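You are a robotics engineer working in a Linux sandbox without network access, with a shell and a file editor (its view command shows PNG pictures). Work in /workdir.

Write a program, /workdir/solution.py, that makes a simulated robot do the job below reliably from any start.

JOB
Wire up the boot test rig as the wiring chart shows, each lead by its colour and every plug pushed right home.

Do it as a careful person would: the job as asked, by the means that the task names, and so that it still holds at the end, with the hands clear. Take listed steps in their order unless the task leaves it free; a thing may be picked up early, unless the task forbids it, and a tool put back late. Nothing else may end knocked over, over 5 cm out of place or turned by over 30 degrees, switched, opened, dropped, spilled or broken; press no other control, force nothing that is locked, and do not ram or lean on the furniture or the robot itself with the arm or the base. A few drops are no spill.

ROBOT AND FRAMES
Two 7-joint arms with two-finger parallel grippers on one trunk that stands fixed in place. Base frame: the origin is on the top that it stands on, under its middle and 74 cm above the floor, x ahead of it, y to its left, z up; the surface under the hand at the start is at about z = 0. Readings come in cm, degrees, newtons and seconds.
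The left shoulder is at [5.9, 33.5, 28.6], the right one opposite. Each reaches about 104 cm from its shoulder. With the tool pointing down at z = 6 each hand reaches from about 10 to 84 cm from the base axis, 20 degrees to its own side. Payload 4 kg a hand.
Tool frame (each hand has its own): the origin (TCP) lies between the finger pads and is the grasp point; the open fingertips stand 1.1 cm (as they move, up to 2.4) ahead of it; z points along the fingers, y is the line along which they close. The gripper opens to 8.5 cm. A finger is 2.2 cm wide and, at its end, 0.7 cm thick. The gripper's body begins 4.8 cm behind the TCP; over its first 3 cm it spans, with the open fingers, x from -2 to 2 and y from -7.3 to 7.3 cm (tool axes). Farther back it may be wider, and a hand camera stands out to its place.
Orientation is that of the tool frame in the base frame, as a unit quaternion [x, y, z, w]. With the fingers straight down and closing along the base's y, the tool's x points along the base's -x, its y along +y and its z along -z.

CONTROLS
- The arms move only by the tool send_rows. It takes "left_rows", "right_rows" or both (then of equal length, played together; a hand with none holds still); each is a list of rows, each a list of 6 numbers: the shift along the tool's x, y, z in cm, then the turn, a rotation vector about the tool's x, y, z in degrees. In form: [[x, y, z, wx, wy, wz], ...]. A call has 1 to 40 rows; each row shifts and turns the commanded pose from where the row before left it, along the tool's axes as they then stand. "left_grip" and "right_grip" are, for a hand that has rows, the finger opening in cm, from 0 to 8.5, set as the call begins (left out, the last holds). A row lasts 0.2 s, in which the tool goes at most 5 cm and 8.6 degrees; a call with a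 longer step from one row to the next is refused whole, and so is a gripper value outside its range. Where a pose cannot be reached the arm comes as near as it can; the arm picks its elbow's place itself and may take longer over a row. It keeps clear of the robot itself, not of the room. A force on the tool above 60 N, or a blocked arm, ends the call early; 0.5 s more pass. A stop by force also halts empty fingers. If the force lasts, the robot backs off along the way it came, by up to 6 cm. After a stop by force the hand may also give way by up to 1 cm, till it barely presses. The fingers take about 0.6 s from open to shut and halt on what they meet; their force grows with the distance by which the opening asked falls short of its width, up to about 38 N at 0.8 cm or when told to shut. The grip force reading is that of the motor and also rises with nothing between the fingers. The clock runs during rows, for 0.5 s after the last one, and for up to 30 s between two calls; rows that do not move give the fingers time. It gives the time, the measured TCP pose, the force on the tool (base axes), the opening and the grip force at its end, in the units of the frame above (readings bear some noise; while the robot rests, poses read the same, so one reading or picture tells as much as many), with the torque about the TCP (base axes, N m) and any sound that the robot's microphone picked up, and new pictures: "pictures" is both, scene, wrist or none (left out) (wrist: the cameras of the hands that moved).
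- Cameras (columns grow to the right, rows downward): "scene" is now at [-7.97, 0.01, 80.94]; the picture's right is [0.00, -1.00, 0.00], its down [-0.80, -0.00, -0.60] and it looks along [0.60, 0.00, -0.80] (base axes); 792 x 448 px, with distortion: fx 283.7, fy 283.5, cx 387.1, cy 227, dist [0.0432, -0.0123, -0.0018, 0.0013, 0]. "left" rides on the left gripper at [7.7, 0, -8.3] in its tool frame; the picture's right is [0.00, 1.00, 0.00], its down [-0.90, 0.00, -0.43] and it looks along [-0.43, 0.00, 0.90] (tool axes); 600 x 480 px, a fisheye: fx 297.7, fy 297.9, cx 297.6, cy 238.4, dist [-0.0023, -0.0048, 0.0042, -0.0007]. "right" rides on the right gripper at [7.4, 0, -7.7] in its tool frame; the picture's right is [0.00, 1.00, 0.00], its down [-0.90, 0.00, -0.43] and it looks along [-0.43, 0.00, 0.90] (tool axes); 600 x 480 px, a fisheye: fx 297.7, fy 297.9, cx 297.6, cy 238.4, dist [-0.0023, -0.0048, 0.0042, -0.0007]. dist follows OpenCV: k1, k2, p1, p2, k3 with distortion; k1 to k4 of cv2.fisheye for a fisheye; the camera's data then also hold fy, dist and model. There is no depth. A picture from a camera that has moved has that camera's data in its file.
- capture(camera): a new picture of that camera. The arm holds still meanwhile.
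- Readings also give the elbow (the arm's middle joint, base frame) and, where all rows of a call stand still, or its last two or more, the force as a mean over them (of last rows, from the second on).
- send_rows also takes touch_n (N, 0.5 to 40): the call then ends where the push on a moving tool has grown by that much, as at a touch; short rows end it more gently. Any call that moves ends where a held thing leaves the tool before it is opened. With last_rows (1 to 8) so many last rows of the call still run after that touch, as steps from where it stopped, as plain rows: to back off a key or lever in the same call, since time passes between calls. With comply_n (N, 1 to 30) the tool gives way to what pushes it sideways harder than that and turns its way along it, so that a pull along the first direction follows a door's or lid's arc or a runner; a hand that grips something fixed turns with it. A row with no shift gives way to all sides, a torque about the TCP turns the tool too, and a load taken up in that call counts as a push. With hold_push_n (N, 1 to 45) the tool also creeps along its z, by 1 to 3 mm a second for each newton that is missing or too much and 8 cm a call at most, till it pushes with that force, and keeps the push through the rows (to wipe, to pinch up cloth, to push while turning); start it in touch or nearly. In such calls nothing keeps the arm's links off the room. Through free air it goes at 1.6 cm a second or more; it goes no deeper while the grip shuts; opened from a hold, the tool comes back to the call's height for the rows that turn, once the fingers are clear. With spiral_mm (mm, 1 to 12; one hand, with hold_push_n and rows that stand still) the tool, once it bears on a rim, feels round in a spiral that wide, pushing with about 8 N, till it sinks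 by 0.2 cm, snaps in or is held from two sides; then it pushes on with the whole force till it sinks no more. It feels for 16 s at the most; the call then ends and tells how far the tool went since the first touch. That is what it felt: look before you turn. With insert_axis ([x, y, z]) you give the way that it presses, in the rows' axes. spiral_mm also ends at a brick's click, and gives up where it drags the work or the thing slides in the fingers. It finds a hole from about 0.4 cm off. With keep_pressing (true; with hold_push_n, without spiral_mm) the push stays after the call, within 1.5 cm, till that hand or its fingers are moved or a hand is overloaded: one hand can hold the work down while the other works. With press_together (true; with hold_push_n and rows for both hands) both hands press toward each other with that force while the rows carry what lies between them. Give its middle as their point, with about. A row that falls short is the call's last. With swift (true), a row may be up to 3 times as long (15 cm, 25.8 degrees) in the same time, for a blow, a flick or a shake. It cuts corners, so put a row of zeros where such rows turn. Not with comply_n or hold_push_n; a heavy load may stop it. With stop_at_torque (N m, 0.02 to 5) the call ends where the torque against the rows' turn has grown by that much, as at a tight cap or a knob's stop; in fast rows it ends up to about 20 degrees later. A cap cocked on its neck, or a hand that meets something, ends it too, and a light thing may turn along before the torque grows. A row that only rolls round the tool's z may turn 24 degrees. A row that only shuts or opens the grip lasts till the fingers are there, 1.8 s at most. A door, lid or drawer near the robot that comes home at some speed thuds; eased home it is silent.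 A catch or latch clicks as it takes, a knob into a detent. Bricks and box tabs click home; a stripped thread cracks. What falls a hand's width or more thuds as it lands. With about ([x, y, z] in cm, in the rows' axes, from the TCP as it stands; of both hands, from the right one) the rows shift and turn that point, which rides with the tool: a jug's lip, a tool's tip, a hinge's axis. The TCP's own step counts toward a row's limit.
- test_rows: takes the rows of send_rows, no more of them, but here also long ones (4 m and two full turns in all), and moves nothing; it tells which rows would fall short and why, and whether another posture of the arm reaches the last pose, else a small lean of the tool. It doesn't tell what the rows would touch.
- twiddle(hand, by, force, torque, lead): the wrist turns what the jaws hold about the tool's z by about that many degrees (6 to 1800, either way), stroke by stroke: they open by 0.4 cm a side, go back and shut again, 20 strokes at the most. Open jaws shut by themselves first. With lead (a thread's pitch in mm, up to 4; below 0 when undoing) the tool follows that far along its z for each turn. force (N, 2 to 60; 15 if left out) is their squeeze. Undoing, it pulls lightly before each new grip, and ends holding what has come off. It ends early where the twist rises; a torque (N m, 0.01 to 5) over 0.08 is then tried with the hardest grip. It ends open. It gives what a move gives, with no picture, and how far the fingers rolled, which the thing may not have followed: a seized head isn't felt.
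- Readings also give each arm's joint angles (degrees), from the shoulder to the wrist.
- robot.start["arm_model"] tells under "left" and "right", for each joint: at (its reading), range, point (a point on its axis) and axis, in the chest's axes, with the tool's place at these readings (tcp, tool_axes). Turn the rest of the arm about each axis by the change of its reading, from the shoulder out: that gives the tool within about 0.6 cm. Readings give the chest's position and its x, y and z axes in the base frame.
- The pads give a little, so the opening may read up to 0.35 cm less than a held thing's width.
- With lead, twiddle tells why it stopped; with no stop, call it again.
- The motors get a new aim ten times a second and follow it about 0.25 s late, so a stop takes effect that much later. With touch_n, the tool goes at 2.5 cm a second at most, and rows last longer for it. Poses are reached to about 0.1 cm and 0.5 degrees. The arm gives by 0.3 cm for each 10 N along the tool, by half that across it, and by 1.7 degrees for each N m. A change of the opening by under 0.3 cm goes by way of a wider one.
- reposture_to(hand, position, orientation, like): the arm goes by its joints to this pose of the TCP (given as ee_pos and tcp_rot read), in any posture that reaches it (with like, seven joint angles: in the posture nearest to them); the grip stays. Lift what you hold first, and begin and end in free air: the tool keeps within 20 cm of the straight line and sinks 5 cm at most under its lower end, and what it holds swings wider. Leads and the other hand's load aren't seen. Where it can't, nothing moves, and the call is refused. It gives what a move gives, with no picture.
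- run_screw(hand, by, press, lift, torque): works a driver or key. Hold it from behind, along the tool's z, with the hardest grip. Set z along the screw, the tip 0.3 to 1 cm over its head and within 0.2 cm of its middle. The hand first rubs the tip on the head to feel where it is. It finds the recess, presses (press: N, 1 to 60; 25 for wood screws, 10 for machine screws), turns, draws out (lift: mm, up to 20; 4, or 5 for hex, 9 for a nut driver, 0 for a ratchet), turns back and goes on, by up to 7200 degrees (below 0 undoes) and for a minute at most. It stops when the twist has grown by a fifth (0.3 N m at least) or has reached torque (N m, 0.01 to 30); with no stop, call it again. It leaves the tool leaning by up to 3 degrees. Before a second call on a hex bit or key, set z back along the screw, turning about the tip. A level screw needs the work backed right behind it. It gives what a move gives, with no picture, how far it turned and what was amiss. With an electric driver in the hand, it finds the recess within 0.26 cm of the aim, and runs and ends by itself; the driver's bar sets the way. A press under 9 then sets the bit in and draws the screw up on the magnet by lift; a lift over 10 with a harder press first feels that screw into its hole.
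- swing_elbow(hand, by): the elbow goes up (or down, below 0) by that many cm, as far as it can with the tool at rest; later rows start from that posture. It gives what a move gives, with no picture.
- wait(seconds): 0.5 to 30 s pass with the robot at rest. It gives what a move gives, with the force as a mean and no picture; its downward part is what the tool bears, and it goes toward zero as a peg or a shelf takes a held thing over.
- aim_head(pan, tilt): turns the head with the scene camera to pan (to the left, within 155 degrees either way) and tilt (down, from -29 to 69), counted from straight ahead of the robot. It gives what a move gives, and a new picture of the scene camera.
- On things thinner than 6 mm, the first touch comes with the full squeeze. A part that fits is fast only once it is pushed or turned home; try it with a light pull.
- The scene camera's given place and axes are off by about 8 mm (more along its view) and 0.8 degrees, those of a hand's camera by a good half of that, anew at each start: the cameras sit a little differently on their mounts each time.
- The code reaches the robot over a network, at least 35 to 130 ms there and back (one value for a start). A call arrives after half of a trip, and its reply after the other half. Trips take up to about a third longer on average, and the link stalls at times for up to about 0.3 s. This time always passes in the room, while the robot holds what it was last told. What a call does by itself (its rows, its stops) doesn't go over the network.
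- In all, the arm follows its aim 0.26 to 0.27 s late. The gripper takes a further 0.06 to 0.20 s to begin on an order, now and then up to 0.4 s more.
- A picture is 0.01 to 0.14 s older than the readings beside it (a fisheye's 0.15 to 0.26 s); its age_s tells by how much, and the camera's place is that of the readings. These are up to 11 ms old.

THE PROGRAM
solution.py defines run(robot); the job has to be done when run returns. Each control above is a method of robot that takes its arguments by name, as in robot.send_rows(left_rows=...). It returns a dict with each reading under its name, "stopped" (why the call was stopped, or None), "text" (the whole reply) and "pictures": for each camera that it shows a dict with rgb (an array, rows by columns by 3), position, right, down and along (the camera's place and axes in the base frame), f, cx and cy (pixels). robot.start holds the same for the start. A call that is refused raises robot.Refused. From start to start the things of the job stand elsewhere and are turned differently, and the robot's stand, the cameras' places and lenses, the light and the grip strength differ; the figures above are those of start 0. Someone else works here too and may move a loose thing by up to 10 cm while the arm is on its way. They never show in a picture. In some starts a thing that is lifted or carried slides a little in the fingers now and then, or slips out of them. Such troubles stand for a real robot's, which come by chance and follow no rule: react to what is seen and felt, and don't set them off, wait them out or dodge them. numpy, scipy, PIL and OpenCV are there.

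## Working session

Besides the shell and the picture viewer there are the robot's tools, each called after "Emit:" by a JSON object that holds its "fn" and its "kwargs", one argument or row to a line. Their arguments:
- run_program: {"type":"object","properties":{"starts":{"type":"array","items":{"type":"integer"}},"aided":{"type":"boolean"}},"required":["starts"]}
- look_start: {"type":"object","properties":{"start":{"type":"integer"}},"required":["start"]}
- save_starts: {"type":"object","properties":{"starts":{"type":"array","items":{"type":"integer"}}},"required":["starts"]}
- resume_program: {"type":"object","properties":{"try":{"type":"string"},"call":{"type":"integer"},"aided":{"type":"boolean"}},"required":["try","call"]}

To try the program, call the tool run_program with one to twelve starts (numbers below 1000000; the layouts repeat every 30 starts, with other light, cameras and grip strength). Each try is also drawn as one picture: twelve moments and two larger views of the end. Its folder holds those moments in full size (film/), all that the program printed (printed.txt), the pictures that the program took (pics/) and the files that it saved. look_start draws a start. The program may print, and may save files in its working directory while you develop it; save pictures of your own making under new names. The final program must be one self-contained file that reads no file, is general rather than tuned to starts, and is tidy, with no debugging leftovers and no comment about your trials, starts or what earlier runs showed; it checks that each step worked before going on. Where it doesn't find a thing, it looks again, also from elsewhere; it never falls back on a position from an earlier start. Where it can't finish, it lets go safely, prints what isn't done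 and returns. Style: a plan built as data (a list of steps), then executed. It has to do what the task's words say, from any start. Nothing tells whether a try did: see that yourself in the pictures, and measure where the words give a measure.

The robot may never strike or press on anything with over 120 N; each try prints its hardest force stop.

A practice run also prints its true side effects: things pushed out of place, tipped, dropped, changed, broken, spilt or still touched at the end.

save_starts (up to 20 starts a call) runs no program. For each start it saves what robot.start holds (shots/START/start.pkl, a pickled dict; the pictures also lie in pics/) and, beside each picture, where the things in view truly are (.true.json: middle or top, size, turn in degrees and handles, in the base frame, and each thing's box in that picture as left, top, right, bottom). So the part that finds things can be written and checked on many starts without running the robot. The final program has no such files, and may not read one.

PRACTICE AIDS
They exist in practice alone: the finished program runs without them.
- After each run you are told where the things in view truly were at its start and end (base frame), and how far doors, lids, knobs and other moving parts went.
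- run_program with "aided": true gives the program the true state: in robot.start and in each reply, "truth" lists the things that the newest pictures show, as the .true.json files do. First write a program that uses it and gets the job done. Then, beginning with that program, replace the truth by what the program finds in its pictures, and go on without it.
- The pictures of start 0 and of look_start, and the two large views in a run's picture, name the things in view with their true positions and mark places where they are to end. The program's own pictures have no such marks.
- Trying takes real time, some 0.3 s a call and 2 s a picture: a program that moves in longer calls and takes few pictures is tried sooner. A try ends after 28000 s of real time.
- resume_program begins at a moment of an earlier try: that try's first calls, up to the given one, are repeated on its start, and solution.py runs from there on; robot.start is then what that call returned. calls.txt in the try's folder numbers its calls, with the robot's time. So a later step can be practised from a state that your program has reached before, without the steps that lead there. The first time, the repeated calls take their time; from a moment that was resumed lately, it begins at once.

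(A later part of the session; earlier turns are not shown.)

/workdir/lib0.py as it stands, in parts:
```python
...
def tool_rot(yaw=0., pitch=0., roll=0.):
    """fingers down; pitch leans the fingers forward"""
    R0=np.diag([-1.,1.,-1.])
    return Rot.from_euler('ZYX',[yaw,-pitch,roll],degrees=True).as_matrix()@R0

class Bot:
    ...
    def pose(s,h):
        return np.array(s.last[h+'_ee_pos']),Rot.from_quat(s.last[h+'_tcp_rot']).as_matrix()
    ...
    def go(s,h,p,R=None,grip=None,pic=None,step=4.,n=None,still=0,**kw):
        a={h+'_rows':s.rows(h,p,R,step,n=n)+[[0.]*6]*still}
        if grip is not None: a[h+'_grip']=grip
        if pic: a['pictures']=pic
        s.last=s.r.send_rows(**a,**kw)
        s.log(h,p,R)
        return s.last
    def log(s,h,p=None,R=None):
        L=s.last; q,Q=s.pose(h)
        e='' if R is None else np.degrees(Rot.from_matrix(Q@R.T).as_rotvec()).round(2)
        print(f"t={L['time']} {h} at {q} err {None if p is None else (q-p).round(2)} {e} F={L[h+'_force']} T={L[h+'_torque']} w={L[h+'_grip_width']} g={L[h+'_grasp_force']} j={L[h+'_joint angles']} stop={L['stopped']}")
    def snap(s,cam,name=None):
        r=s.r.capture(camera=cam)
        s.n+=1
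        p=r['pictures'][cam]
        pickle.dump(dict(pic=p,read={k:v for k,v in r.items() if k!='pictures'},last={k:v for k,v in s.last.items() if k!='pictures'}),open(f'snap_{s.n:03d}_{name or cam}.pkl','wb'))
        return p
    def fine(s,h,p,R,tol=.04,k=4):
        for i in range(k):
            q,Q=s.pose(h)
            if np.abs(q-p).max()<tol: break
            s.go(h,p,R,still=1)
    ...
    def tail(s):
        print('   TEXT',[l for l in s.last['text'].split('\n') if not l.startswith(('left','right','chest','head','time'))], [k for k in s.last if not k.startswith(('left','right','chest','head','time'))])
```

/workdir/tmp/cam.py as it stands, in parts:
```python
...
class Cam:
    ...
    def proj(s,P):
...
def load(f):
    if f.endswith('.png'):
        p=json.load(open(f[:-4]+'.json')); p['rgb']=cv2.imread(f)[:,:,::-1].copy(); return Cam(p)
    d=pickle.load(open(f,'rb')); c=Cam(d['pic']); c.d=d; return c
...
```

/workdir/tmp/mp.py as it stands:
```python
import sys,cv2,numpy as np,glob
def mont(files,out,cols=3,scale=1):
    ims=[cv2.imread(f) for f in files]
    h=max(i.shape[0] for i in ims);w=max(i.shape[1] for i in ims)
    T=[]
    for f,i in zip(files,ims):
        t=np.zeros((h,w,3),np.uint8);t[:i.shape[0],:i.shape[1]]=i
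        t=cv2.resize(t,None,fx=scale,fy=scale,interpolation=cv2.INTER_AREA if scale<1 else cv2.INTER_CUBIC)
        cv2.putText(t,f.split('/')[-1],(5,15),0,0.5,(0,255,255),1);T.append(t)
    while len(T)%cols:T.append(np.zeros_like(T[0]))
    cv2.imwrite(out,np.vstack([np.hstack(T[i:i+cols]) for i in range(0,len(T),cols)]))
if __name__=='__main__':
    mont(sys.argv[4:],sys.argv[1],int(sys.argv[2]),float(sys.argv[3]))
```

View /workdir/tmp/a.png

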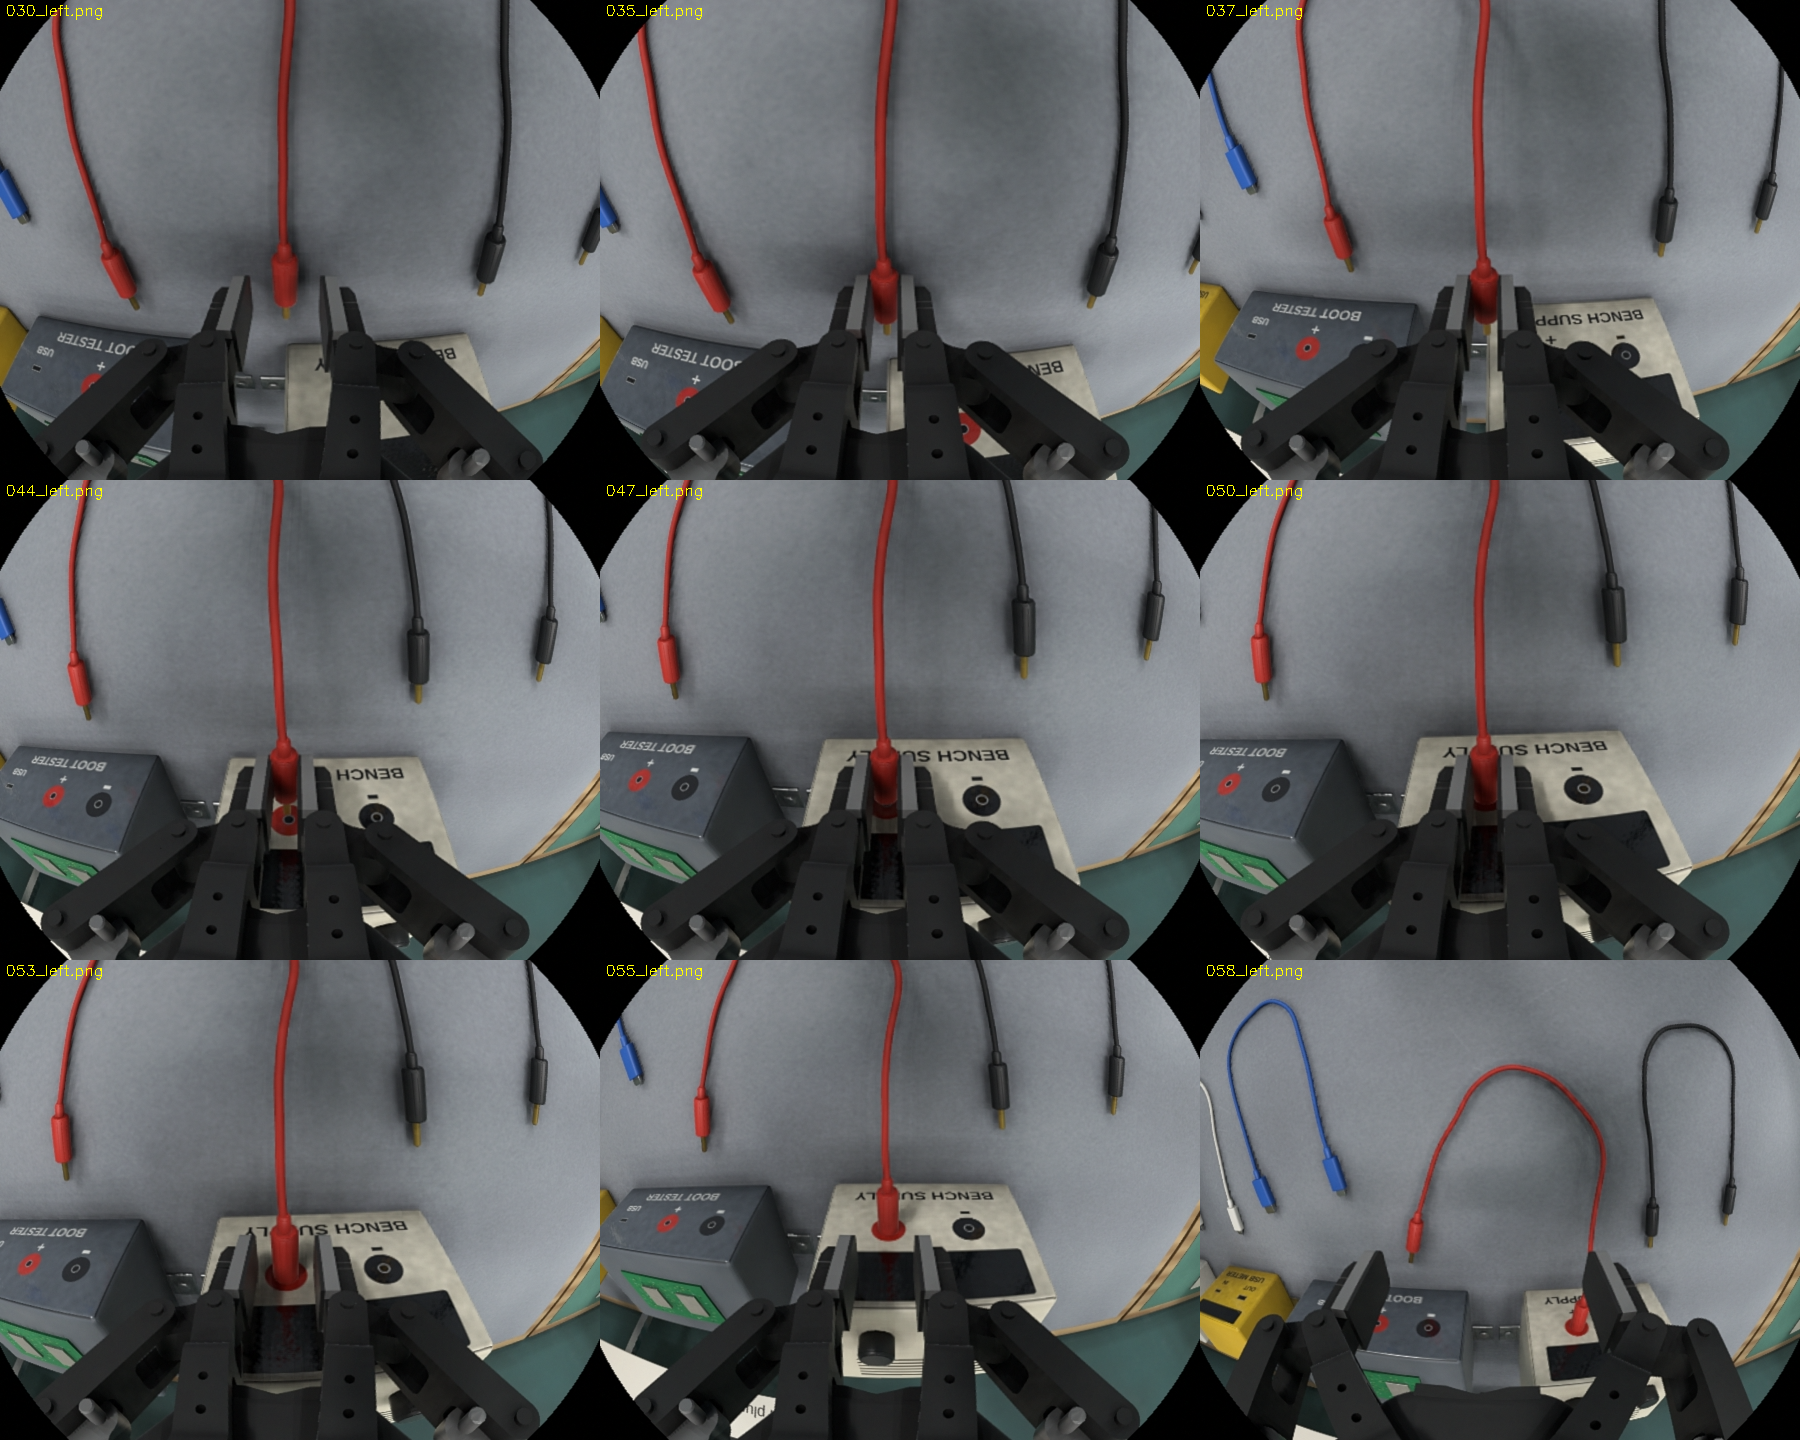

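```bash
cd /workdir; sed -i 's/ j={L\[h+._joint angles.\]} stop={L\[.stopped.\]}")/ stop={(L["stopped"] or "")[:75]} heard={L.get("heard")}")/' lib0.py; cat > main.py <<'E'
def shift(b,h,d,n=1,**kw):
    R=b.pose(h)[1]
    b.last=b.r.send_rows(**{h+'_rows':[[*map(float,R.T@np.array(d)/n),0,0,0]]*n},**kw)
def run(robot):
    b=Bot(robot)
    b.go('right',[35,-38,50],tool_rot())
    h='left'
    R=tool_rot(0,12)
    for c,yaw,front,tip,hz,S in (((34.8,-11.2),9,1.3,2.15,.45,[44.97,-16.6,5.0]),((33.2,-2.3),9,1.4,1.95,.4,[44.97,-5.5,5.0])):
        if tip<2:
            b.go(h,[34,-2,12],tool_rot(),grip=8.5,still=2)
            t=[x for x in robot.capture(camera=h)['truth'] if x['name']=='blue slim usb plug'][0]; print(t); c=t['centre'][:2]; yaw=t['yaw']+90
        Rg=tool_rot(yaw,12); f=np.array([np.cos(np.radians(yaw)),np.sin(np.radians(yaw)),0]); c=np.array([*c,hz])
        P=c+f*(front-1.8)-Rg[:,2]*1.95
        b.go(h,P+[0,0,6],Rg,grip=3.,still=1)
        b.go(h,P+[0,0,1],Rg,still=2); b.snap(h)
        b.go(h,P+[0,0,-1],Rg,step=.2,touch_n=3)
        shift(b,h,[0,0,.15]); b.log(h)
        b.last=robot.send_rows(left_rows=[[0]*6],left_grip=0); b.log(h); b.snap(h)
        q,Q=b.pose(h)
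        off=Q.T@(c+f*tip-q); off[1]=0; print('tip in tool',off)
        b.go(h,q+[0,0,4.4],Rg,step=1.5,still=2); b.snap(h)
        P=np.array(S)-R@off
        for dy,dz in ((0.3,0),(.2,0),(.12,0),(0,.3),(0,.2),(0,.12),(0,-.12),(0,-.2),(0,0)):
            b.go(h,P+[-.5,dy,dz],R,step=1.5,still=1); b.fine(h,P+[-.5,dy,dz],R,k=2)
            if dy==dz==0: b.snap(h)
            shift(b,h,[1.3,0,0],13,touch_n=4); b.log(h); print('>>>',dy,dz,'depth',(b.pose(h)[0]-P).round(2))
            shift(b,h,[-(b.pose(h)[0]-P)[0]-.5,0,0],4); b.log(h)
        b.go(h,P+[-.3,.25,.2],R,step=1.5,still=1); b.snap(h)
        b.last=robot.send_rows(left_rows=[[0]*6]*2,hold_push_n=25,spiral_mm=5,insert_axis=[*map(float,R.T@np.array([1.,0,0]))]); b.log(h); b.tail(); print('>>> depth',b.pose(h)[0]-P); b.snap(h)
        shift(b,h,[-.5,0,0],10,touch_n=3); b.log(h); print('>>> pull',b.pose(h)[0]-P)
        shift(b,h,[1,0,0],20,touch_n=20); b.log(h); print('>>> push',b.pose(h)[0]-P)
        b.last=robot.send_rows(left_rows=[[0]*6],left_grip=2.8); b.log(h); b.snap(h)
        q,Q=b.pose(h)
        b.go(h,q+[-1,0,4],R,step=1.5,still=2); b.snap(h)
E
cat lib0.py main.py > solution.py
```

```text
(no output)
```

Emit:
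{"fn": "run_program", "kwargs": {
  "starts": [0],
  "aided": true
}}

```text
start 0: the program ran to its end; ended at 168 s after 125 calls; force stops 0; side effects: none; picture: runs/007_start0/film.png
truly, at the start (base frame, cm): black lead middle [27.0, 26.0, 0.2]; black banana plug middle [35.9, 32.7, 0.6], turned -77.0 degrees; black banana plug middle [37.9, 23.9, 0.6], turned -77.0 degrees; red lead middle [28.9, 8.7, 0.2]; red banana plug middle [39.1, 13.1, 0.6], turned -90.0 degrees; red banana plug middle [39.0, 4.1, 0.6], turned -90.0 degrees; blue lead middle [24.3, -8.3, 0.2]; blue slim usb plug middle [33.2, -2.3, 0.4], turned -81.0 degrees; blue wide usb plug middle [34.8, -11.2, 0.5], turned -81.0 degrees; white lead middle [27.9, -21.7, 0.2]; white slim usb plug middle [37.7, -17.5, 0.4], turned -92.0 degrees; white wide usb plug middle [37.6, -26.5, 0.5], turned -92.0 degrees
truly, at the end (base frame, cm): black lead middle [27.0, 26.0, 0.2]; black banana plug middle [35.9, 32.7, 0.6], turned -77.0 degrees; black banana plug middle [37.9, 23.9, 0.6], turned -77.0 degrees; red lead middle [28.9, 8.7, 0.2]; red banana plug middle [39.1, 13.1, 0.6], turned -90.0 degrees; red banana plug middle [39.0, 4.1, 0.6], turned -90.0 degrees; blue lead middle [34.2, -11.0, 3.0]; blue slim usb plug middle [43.5, -5.5, 5.1], turned -90.0 degrees; blue wide usb plug middle [43.6, -16.6, 5.0], turned -90.0 degrees; white lead middle [27.9, -21.7, 0.2]; white slim usb plug middle [37.7, -17.5, 0.4], turned -92.0 degrees; white wide usb plug middle [37.6, -26.5, 0.5], turned -92.0 degrees
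, -0.2, -0.3] T=[-0.01, 0.01, -0.01] w=1.3 g=37.6 stop=stopped in row 7 (left hand): the force on the tool changed by as much as w heard=None
>>> 0 -0.2 depth [-0.07 -0.12 -0.16]
t=145.9 left at [41.54 -5.56  7.06] err None  F=[0.2, 0.5, 0.2] T=[0.02, 0.02, 0.01] w=1.3 g=37.5 stop= heard=None
t=146.9 left at [41.66 -5.47  7.19] err [ 0.08  0.03 -0.08] [-0.14 -0.17  0.22] F=[0.3, -0.8, -0.1] T=[-0.03, 0.01, -0.04] w=1.3 g=37.8 stop= heard=None
t=147.9 left at [41.59 -5.56  7.35] err [ 0.01 -0.06  0.08] [ 0.26  0.29 -0.32] F=[0.4, 0.0, -0.1] T=[0.01, -0.04, 0.0] w=1.3 g=37.7 stop= heard=None
t=148.9 left at [41.58 -5.43  7.33] err [-0.    0.07  0.06] [-0.25 -0.17  0.2 ] F=[-0.2, -0.5, -0.4] T=[0.01, 0.01, 0.03] w=1.3 g=38.4 stop= heard=None
t=151.2 left at [42.04 -5.49  7.24] err None  F=[0.3, 0.0, -0.1] T=[0.0, 0.0, 0.03] w=1.3 g=37.9 stop=stopped in row 8 (left hand): the force on the tool changed by as much as w heard=None
>>> 0 0 depth [-0.04  0.01 -0.03]
t=152.6 left at [41.47 -5.44  7.25] err None  F=[0.1, 1.1, -0.3] T=[0.02, -0.02, 0.02] w=1.3 g=38.2 stop= heard=None
t=153.6 left at [41.82 -5.25  7.46] err [ 0.04  0.   -0.01] [ 0.26  0.29 -0.32] F=[0.4, 0.4, -0.9] T=[0.02, -0.04, 0.02] w=1.3 g=37.8 stop= heard=None
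t=158.6 left at [43.05 -5.52  7.5 ] err None  F=[-0.6, -0.2, -0.5] T=[-0.02, -0.02, 0.01] w=1.3 g=37.8 stop=stopped in row 2 (left hand): it sank and bears again, or is held from two  heard=snap
   TEXT ['the left tool went since the first touch: [1.06, -0.21, 0.07]', 'heard: snap', 'stopped in row 2 (left hand): it sank and bears again, or is held from two sides; the commanded pose is now the measured one'] ['stopped', 'text', 'the left tool went since the first touch', 'heard', 'stopped in row 2 (left hand)', 'truth', 'pictures']
>>> depth [ 0.96648465 -0.02        0.22714076]
t=160.2 left at [43.04 -5.52  7.5 ] err None  F=[0.2, 0.0, 0.6] T=[-0.02, -0.02, 0.03] w=1.3 g=37.6 stop=stopped in row 4 (left hand): the force on the tool changed by as much as w heard=None
>>> pull [ 0.95648465 -0.02        0.22714076]
t=164.8 left at [43.1  -5.54  7.54] err None  F=[-16.3, 3.3, 4.5] T=[0.09, 0.27, 0.13] w=1.33 g=37.9 stop= heard=None
>>> push [ 1.01648465 -0.04        0.26714076]
t=166.2 left at [43.1  -5.54  7.54] err None  F=[0.4, 0.0, -0.3] T=[-0.02, 0.04, -0.04] w=2.77 g=0.1 stop= heard=None
t=167.8 left at [42.99 -5.51 11.44] err [ 0.89  0.03 -0.1 ] [-0.71 -1.1   0.16] F=[0.2, -0.1, 0.3] T=[-0.02, -0.01, 0.04] w=2.77 g=0.0 stop= heard=None
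```

```bash
cd /workdir; d=$(ls -d runs/*/ | tail -1); echo $d; grep -E -B1 '>>>|tip|name|TEXT' $d/printed.txt | sed 's/err None//;s/ T=\[[^]]*\]//' | grep -v '^--' | cut -c1-200;  python3 tmp/mp.py tmp/a.png 6 0.5 $(ls $d/pics/*left.png | tail -17)
```

```text
runs/007_start0/
t=10.6 left at [ 33.91 -10.98   2.66]   F=[0.0, 0.1, 1.0] w=1.6 g=37.5 stop= heard=None
tip in tool [-2.47292802  0.          2.78362027]
t=18.6 left at [ 41.95 -16.21   7.21]   F=[-0.5, 0.6, -0.4] w=1.6 g=38.0 stop=stopped in row 8 (left hand): the force on the tool changed by as much as w heard=None
>>> 0.3 0 depth [-0.02  0.39  0.  ]
t=25.2 left at [ 41.94 -16.39   7.06]   F=[-1.2, -0.9, -0.2] w=1.6 g=37.0 stop=stopped in row 8 (left hand): the force on the tool changed by as much as w heard=None
>>> 0.2 0 depth [-0.03  0.21 -0.15]
t=32.0 left at [ 42.08 -16.54   7.25]   F=[1.1, -0.6, -0.5] w=1.6 g=37.6 stop=stopped in row 9 (left hand): the force on the tool changed by as much as w heard=None
>>> 0.12 0 depth [0.11 0.06 0.04]
t=38.6 left at [ 42.06 -16.59   7.38]   F=[-0.4, -0.1, -0.7] w=1.6 g=37.4 stop=stopped in row 8 (left hand): the force on the tool changed by as much as w heard=None
>>> 0 0.3 depth [0.09 0.01 0.17]
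t=44.6 left at [ 42.19 -16.62   7.4 ]   F=[-0.5, -0.9, 0.6] w=1.6 g=37.9 stop=stopped in row 10 (left hand): the force on the tool changed by as much as  heard=None
>>> 0 0.2 depth [ 0.22 -0.02  0.19]
t=51.4 left at [ 42.08 -16.69   7.35]   F=[0.1, 0.7, -0.9] w=1.6 g=37.7 stop=stopped in row 9 (left hand): the force on the tool changed by as much as w heard=None
>>> 0 0.12 depth [ 0.11 -0.09  0.14]
t=58.1 left at [ 41.93 -16.67   7.08]   F=[-1.5, 0.4, -0.2] w=1.6 g=38.0 stop=stopped in row 9 (left hand): the force on the tool changed by as much as w heard=None
>>> 0 -0.12 depth [-0.04 -0.07 -0.13]
t=63.9 left at [ 41.97 -16.59   7.04]   F=[-1.4, -0.5, 0.5] w=1.6 g=37.9 stop=stopped in row 9 (left hand): the force on the tool changed by as much as w heard=None
>>> 0 -0.2 depth [-0.    0.01 -0.17]
t=70.7 left at [ 41.96 -16.58   7.1 ]   F=[-0.8, -0.8, -0.2] w=1.6 g=37.4 stop=stopped in row 9 (left hand): the force on the tool changed by as much as w heard=None
>>> 0 0 depth [-0.01  0.02 -0.11]
t=77.8 left at [ 42.98 -16.61   7.41]   F=[-1.6, 0.0, -0.2] w=1.6 g=37.4 stop=stopped in row 2 (left hand): it sank and bears again, or is held from two  heard=snap
   TEXT ['the left tool went since the first touch: [1.01, -0.23, 0.05]', 'heard: snap', 'stopped in row 2 (left hand): it sank and bears again, or is held from two sides; the commanded pose is now th
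>>> depth [ 1.0076358  -0.01        0.20135916]
t=79.9 left at [ 42.98 -16.62   7.4 ]   F=[0.1, 0.4, 0.5] w=1.6 g=37.7 stop=stopped in row 7 (left hand): the force on the tool changed by as much as w heard=None
>>> pull [ 1.0076358  -0.02        0.19135916]
t=84.5 left at [ 43.03 -16.64   7.44]   F=[-14.1, 5.9, 5.1] w=1.6 g=37.6 stop= heard=None
>>> push [ 1.0576358  -0.04        0.23135916]
t=89.6 left at [34.03 -1.89 11.98] err [ 0.03  0.11 -0.02] [ 0.11 -0.11  0.  ] F=[0.5, -0.6, -0.3] w=8.52 g=0.0 stop= heard=None
{'name': 'blue slim usb plug', 'centre': [33.6, -2.6, 0.4], 'size': [1.3, 0.8, 4.2], 'yaw': -51.0, 'tilt': 90, 'foot_top_z': [0.0, 0.8]}
t=97.0 left at [32.91 -3.24  2.67]   F=[0.2, -0.4, 0.5] w=1.33 g=38.8 stop= heard=None
tip in tool [-2.35085403  0.          2.82332572]
t=103.8 left at [41.97 -5.27  7.25]   F=[-1.5, -0.2, -0.8] w=1.33 g=37.8 stop=stopped in row 8 (left hand): the force on the tool changed by as much as w heard=None
>>> 0.3 0 depth [-0.11  0.23 -0.02]
t=110.3 left at [41.95 -5.36  7.09]   F=[-1.1, -0.1, -0.4] w=1.33 g=38.2 stop=stopped in row 7 (left hand): the force on the tool changed by as much as w heard=None
>>> 0.2 0 depth [-0.13  0.14 -0.18]
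t=115.9 left at [41.96 -5.4   7.22]   F=[-0.3, -2.0, -0.2] w=1.33 g=38.0 stop=stopped in row 8 (left hand): the force on the tool changed by as much as w heard=None
>>> 0.12 0 depth [-0.12  0.1  -0.05]
t=120.4 left at [41.95 -5.55  7.42]   F=[-1.3, 0.0, -1.0] w=1.33 g=37.7 stop=stopped in row 8 (left hand): the force on the tool changed by as much as w heard=None
>>> 0 0.3 depth [-0.13 -0.05  0.15]
t=127.2 left at [41.92 -5.59  7.4 ]   F=[-0.2, -0.1, -0.6] w=1.33 g=37.6 stop=stopped in row 9 (left hand): the force on the tool changed by as much as w heard=None
>>> 0 0.2 depth [-0.16 -0.09  0.13]
t=133.5 left at [41.93 -5.33  7.35]   F=[-0.1, 0.1, -0.6] w=1.3 g=38.1 stop=stopped in row 7 (left hand): the force on the tool changed by as much as w heard=None
>>> 0 0.12 depth [-0.15  0.17  0.08]
t=138.0 left at [42.04 -5.56  7.19]   F=[-0.4, 0.5, -0.4] w=1.3 g=37.8 stop=stopped in row 8 (left hand): the force on the tool changed by as much as w heard=None
>>> 0 -0.12 depth [-0.04 -0.06 -0.08]
t=144.4 left at [42.01 -5.62  7.11]   F=[0.3, -0.2, -0.3] w=1.3 g=37.6 stop=stopped in row 7 (left hand): the force on the tool changed by as much as w heard=None
>>> 0 -0.2 depth [-0.07 -0.12 -0.16]
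t=151.2 left at [42.04 -5.49  7.24]   F=[0.3, 0.0, -0.1] w=1.3 g=37.9 stop=stopped in row 8 (left hand): the force on the tool changed by as much as w heard=None
>>> 0 0 depth [-0.04  0.01 -0.03]
t=158.6 left at [43.05 -5.52  7.5 ]   F=[-0.6, -0.2, -0.5] w=1.3 g=37.8 stop=stopped in row 2 (left hand): it sank and bears again, or is held from two  heard=snap
   TEXT ['the left tool went since the first touch: [1.06, -0.21, 0.07]', 'heard: snap', 'stopped in row 2 (left hand): it sank and bears again, or is held from two sides; the commanded pose is now th
>>> depth [ 0.96648465 -0.02        0.22714076]
t=160.2 left at [43.04 -5.52  7.5 ]   F=[0.2, 0.0, 0.6] w=1.3 g=37.6 stop=stopped in row 4 (left hand): the force on the tool changed by as much as w heard=None
>>> pull [ 0.95648465 -0.02        0.22714076]
t=164.8 left at [43.1  -5.54  7.54]   F=[-16.3, 3.3, 4.5] w=1.33 g=37.9 stop= heard=None
>>> push [ 1.01648465 -0.04        0.26714076]
```

View /workdir/tmp/a.png

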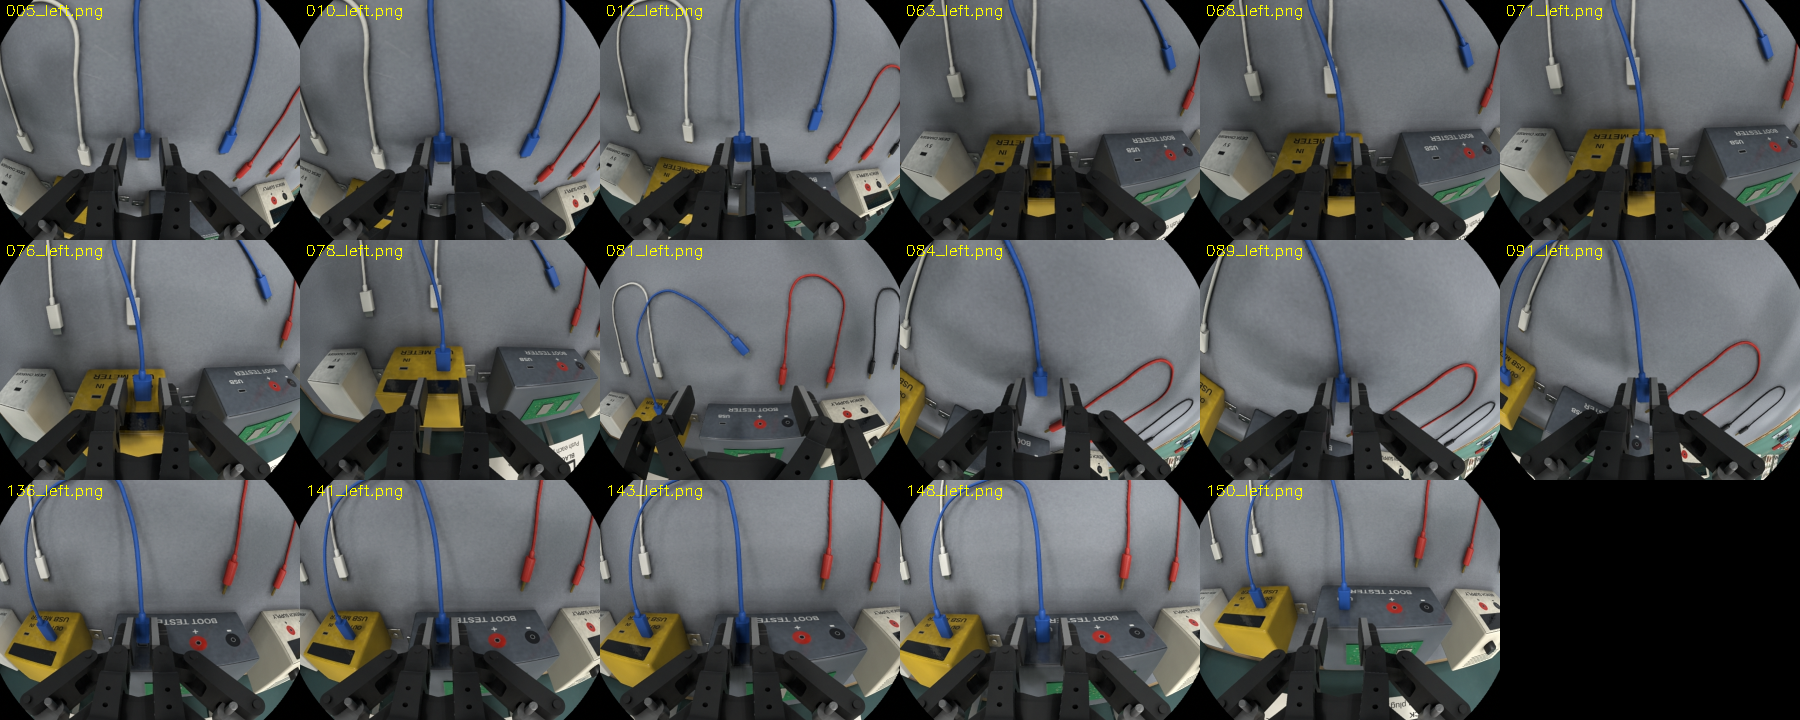

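```bash
cd /workdir; python3 - <<'E'
import cv2,numpy as np
d='/workdir/runs/007_start0/pics/'
def cr(f,x=286,y=300,r=55,s=3.4):
    i=cv2.imread(d+f); i=cv2.resize(i[y-r:y+r,x-40:x+40],None,fx=s,fy=s,interpolation=cv2.INTER_CUBIC); i=(255*(i/255.)**.7).astype(np.uint8); cv2.putText(i,f[:3],(3,15),0,.5,(0,255,255)); return i
T=[cr(f'{n:03d}_left.png') for n in (5,10,12,63,68,71,76,84,89,91,136,141,143,148)]
cv2.imwrite('/workdir/tmp/a.png',np.vstack([np.hstack(T[i:i+7]) for i in (0,7)]))
E
```

```text
(no output)
```

View /workdir/tmp/a.png

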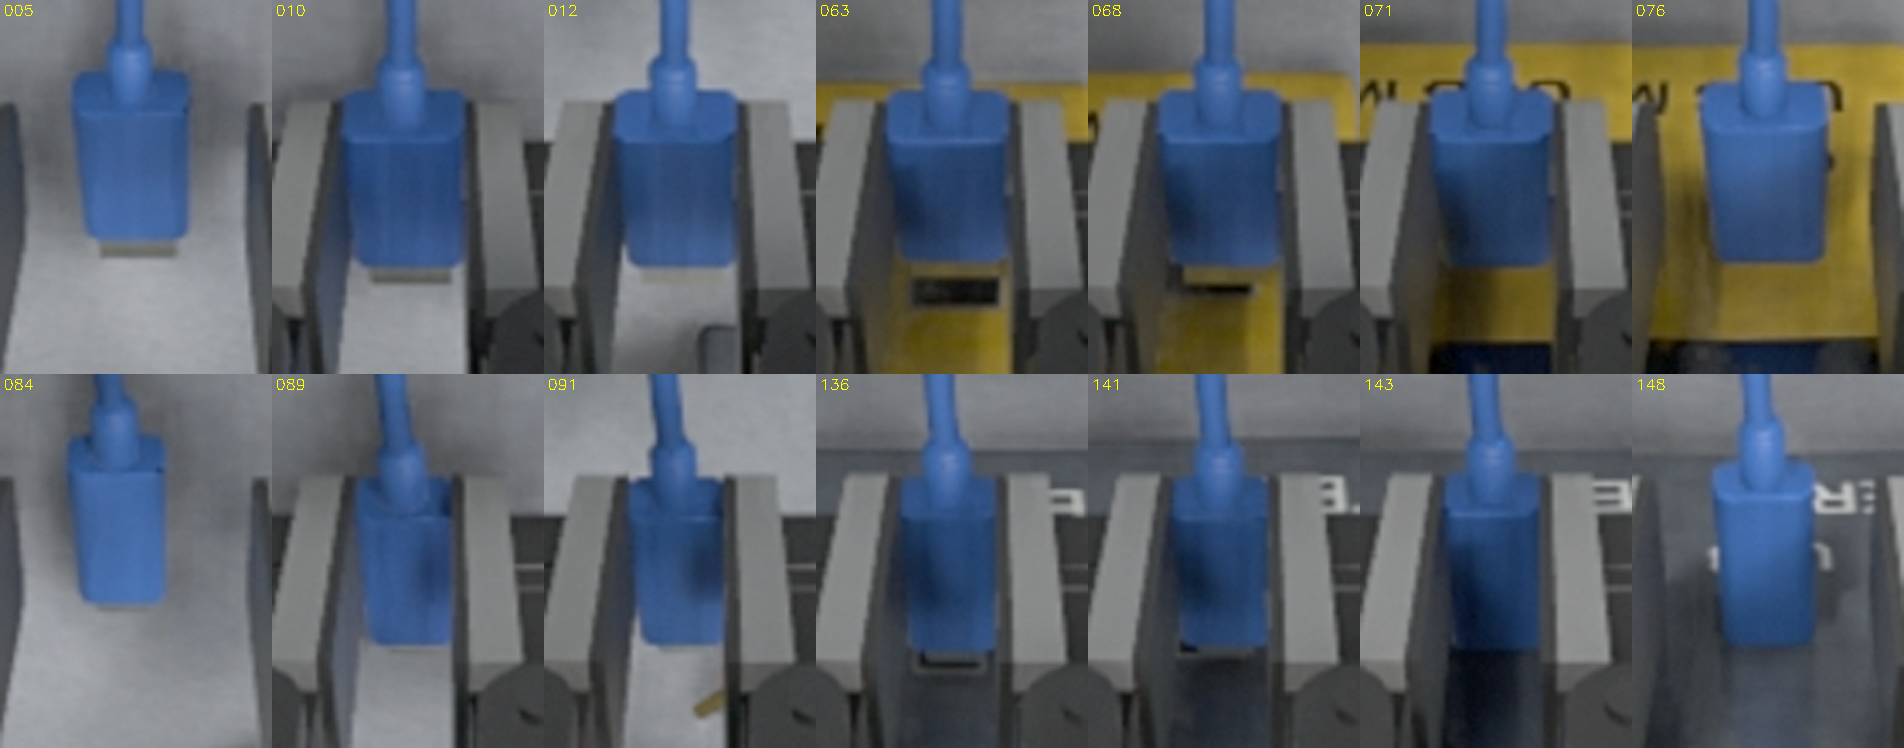

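```bash
cd /workdir; cat > tmp/t6.py <<'E'
import sys; sys.path.insert(0,'tmp')
from cam import *
from scipy.spatial.transform import Rotation as Rot
F=sorted(glob.glob('runs/007_start0/snap*.pkl'))
C=[load(f) for f in F]
v=np.array([0.52,-0.09,-0.24,-0.12,0.29,0.06])
for c in C:
    c.o=c.o+c.R@v[:3]; c.R=c.R@Rot.from_rotvec(np.radians(v[3:])).as_matrix()
def ring(w,h,r):
    P=[]
    for k,(a,b) in enumerate(((1,1),(-1,1),(-1,-1),(1,-1))):
        for t in np.linspace(0,np.pi/2,4)+k*np.pi/2: P.append([a*(w/2-r)+r*np.cos(t),b*(h/2-r)+r*np.sin(t)])
    return np.array(P)
def draw(c,pos,R,kind):
    parts={'wide':[(1.3,-1.4,1.6,.9,.2),(2.15,1.3,1.2,.45,.03),(-1.4,-2.3,.6,.6,.3)],'slim':[(1.4,-1.25,1.3,.8,.2),(1.95,1.4,.83,.25,.1),(-1.25,-2.15,.6,.6,.3)]}[kind]
    ctr=c.proj(pos).astype(int); s=5
    o=ctr-[38,48]
    im=cv2.resize(c.rgb[o[1]:o[1]+96,o[0]:o[0]+76,::-1],None,fx=s,fy=s,interpolation=cv2.INTER_CUBIC); im=(255*(im/255.)**.7).astype(np.uint8)
    for a,b,w,h,r in parts:
        for x in (a,b):
            g=ring(w,h,r); P=np.c_[np.full(len(g),x),g]@R.T+pos
            cv2.polylines(im,[(((c.proj(P)-o+.5)*s-.5)*16).astype(np.int32)],True,(0,0,255),1,cv2.LINE_AA,4)
    return im
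def tp(c): L=c.d['last']; return np.array(L['left_ee_pos']),Rot.from_quat(L['left_tcp_rot']).as_matrix()
Z=lambda a:Rot.from_euler('z',a,degrees=True).as_matrix()
T=[]
for i0,pos,yaw,kind,S in ((0,[34.8,-11.2,.45],9,'wide',[43.6,-16.6,5]),(8,[33.6,-2.6,.4],39,'slim',[43.5,-5.5,5])):
    pos=np.array(pos); T.append(draw(C[i0],pos,Z(yaw),kind)); T.append(draw(C[i0+1],pos,Z(yaw),kind))
    p,R=tp(C[i0+1]); a=R.T@(pos-p); A=R.T@Z(yaw); print(a,Rot.from_matrix(np.diag([-1,1,-1])@A).as_euler('ZYX',degrees=True))
    p,R=tp(C[i0+5]); print(p+R@a); T.append(draw(C[i0+5],np.array(S),Z(0),kind))
    T.append(draw(C[i0+6],np.array(S),Z(0),kind)); T.append(draw(C[i0+7],np.array(S),Z(0),kind))
    print([x for x in C[i0+5].d['read']['truth'] if 'blue' in x['name'] and kind in x['name']])
    print([x for x in C[i0+4].d['read']['truth'] if 'blue' in x['name'] and kind in x['name']],tp(C[i0+4])[0])
    print([x for x in C[i0+2].d['read']['truth'] if 'blue' in x['name'] and kind in x['name']],tp(C[i0+2])[0])
    print([x for x in C[i0+1].d['read']['truth'] if 'blue' in x['name'] and kind in x['name']],tp(C[i0+1])[0])
cv2.imwrite('tmp/a.png',np.vstack([np.hstack(T[:5]),np.hstack(T[5:])]))
E
python3 tmp/t6.py
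```

```text
[-0.36962694 -0.34859674  2.33804539] [ 0.25497645 11.96090003  0.16277421]
[ 43.67455316 -16.95363518   5.14635012]
[{'name': 'blue wide usb plug', 'centre': [43.6, -16.6, 5.1], 'size': [1.6, 0.9, 4.5], 'yaw': -90.0, 'tilt': 85, 'foot_top_z': [4.5, 5.8]}]
[{'name': 'blue wide usb plug', 'centre': [42.5, -16.3, 5.2], 'size': [1.6, 0.9, 4.5], 'yaw': -90.0, 'tilt': 89, 'foot_top_z': [4.7, 5.7]}] [ 41.66 -16.33   7.37]
[{'name': 'blue wide usb plug', 'centre': [34.7, -10.7, 4.7], 'size': [1.6, 0.9, 4.5], 'yaw': -80.0, 'tilt': 90, 'foot_top_z': [4.2, 5.2]}] [ 33.92 -10.86   6.91]
[{'name': 'blue wide usb plug', 'centre': [34.7, -10.8, 0.5], 'size': [1.6, 0.9, 4.5], 'yaw': -81.0, 'tilt': 90, 'foot_top_z': [0.0, 0.9]}] [ 33.91 -10.98   2.66]
[-0.44388153  0.06623473  2.41602611] [ 0.23831482 12.05623312  0.03143845]
[43.59522799 -5.41726405  5.10609696]
[{'name': 'blue slim usb plug', 'centre': [43.5, -5.5, 5.2], 'size': [1.3, 0.8, 4.2], 'yaw': -90.0, 'tilt': 84, 'foot_top_z': [4.6, 5.8]}]
[{'name': 'blue slim usb plug', 'centre': [42.8, -5.2, 5.2], 'size': [1.3, 0.8, 4.2], 'yaw': -90.0, 'tilt': 90, 'foot_top_z': [4.8, 5.6]}] [41.82 -5.25  7.46]
[{'name': 'blue slim usb plug', 'centre': [33.7, -2.4, 4.6], 'size': [1.3, 0.8, 4.2], 'yaw': -50.0, 'tilt': 90, 'foot_top_z': [4.2, 5.0]}] [32.99 -3.02  6.89]
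[{'name': 'blue slim usb plug', 'centre': [33.7, -2.6, 0.4], 'size': [1.3, 0.8, 4.2], 'yaw': -50.0, 'tilt': 90, 'foot_top_z': [0.0, 0.8]}] [32.91 -3.24  2.67]
```

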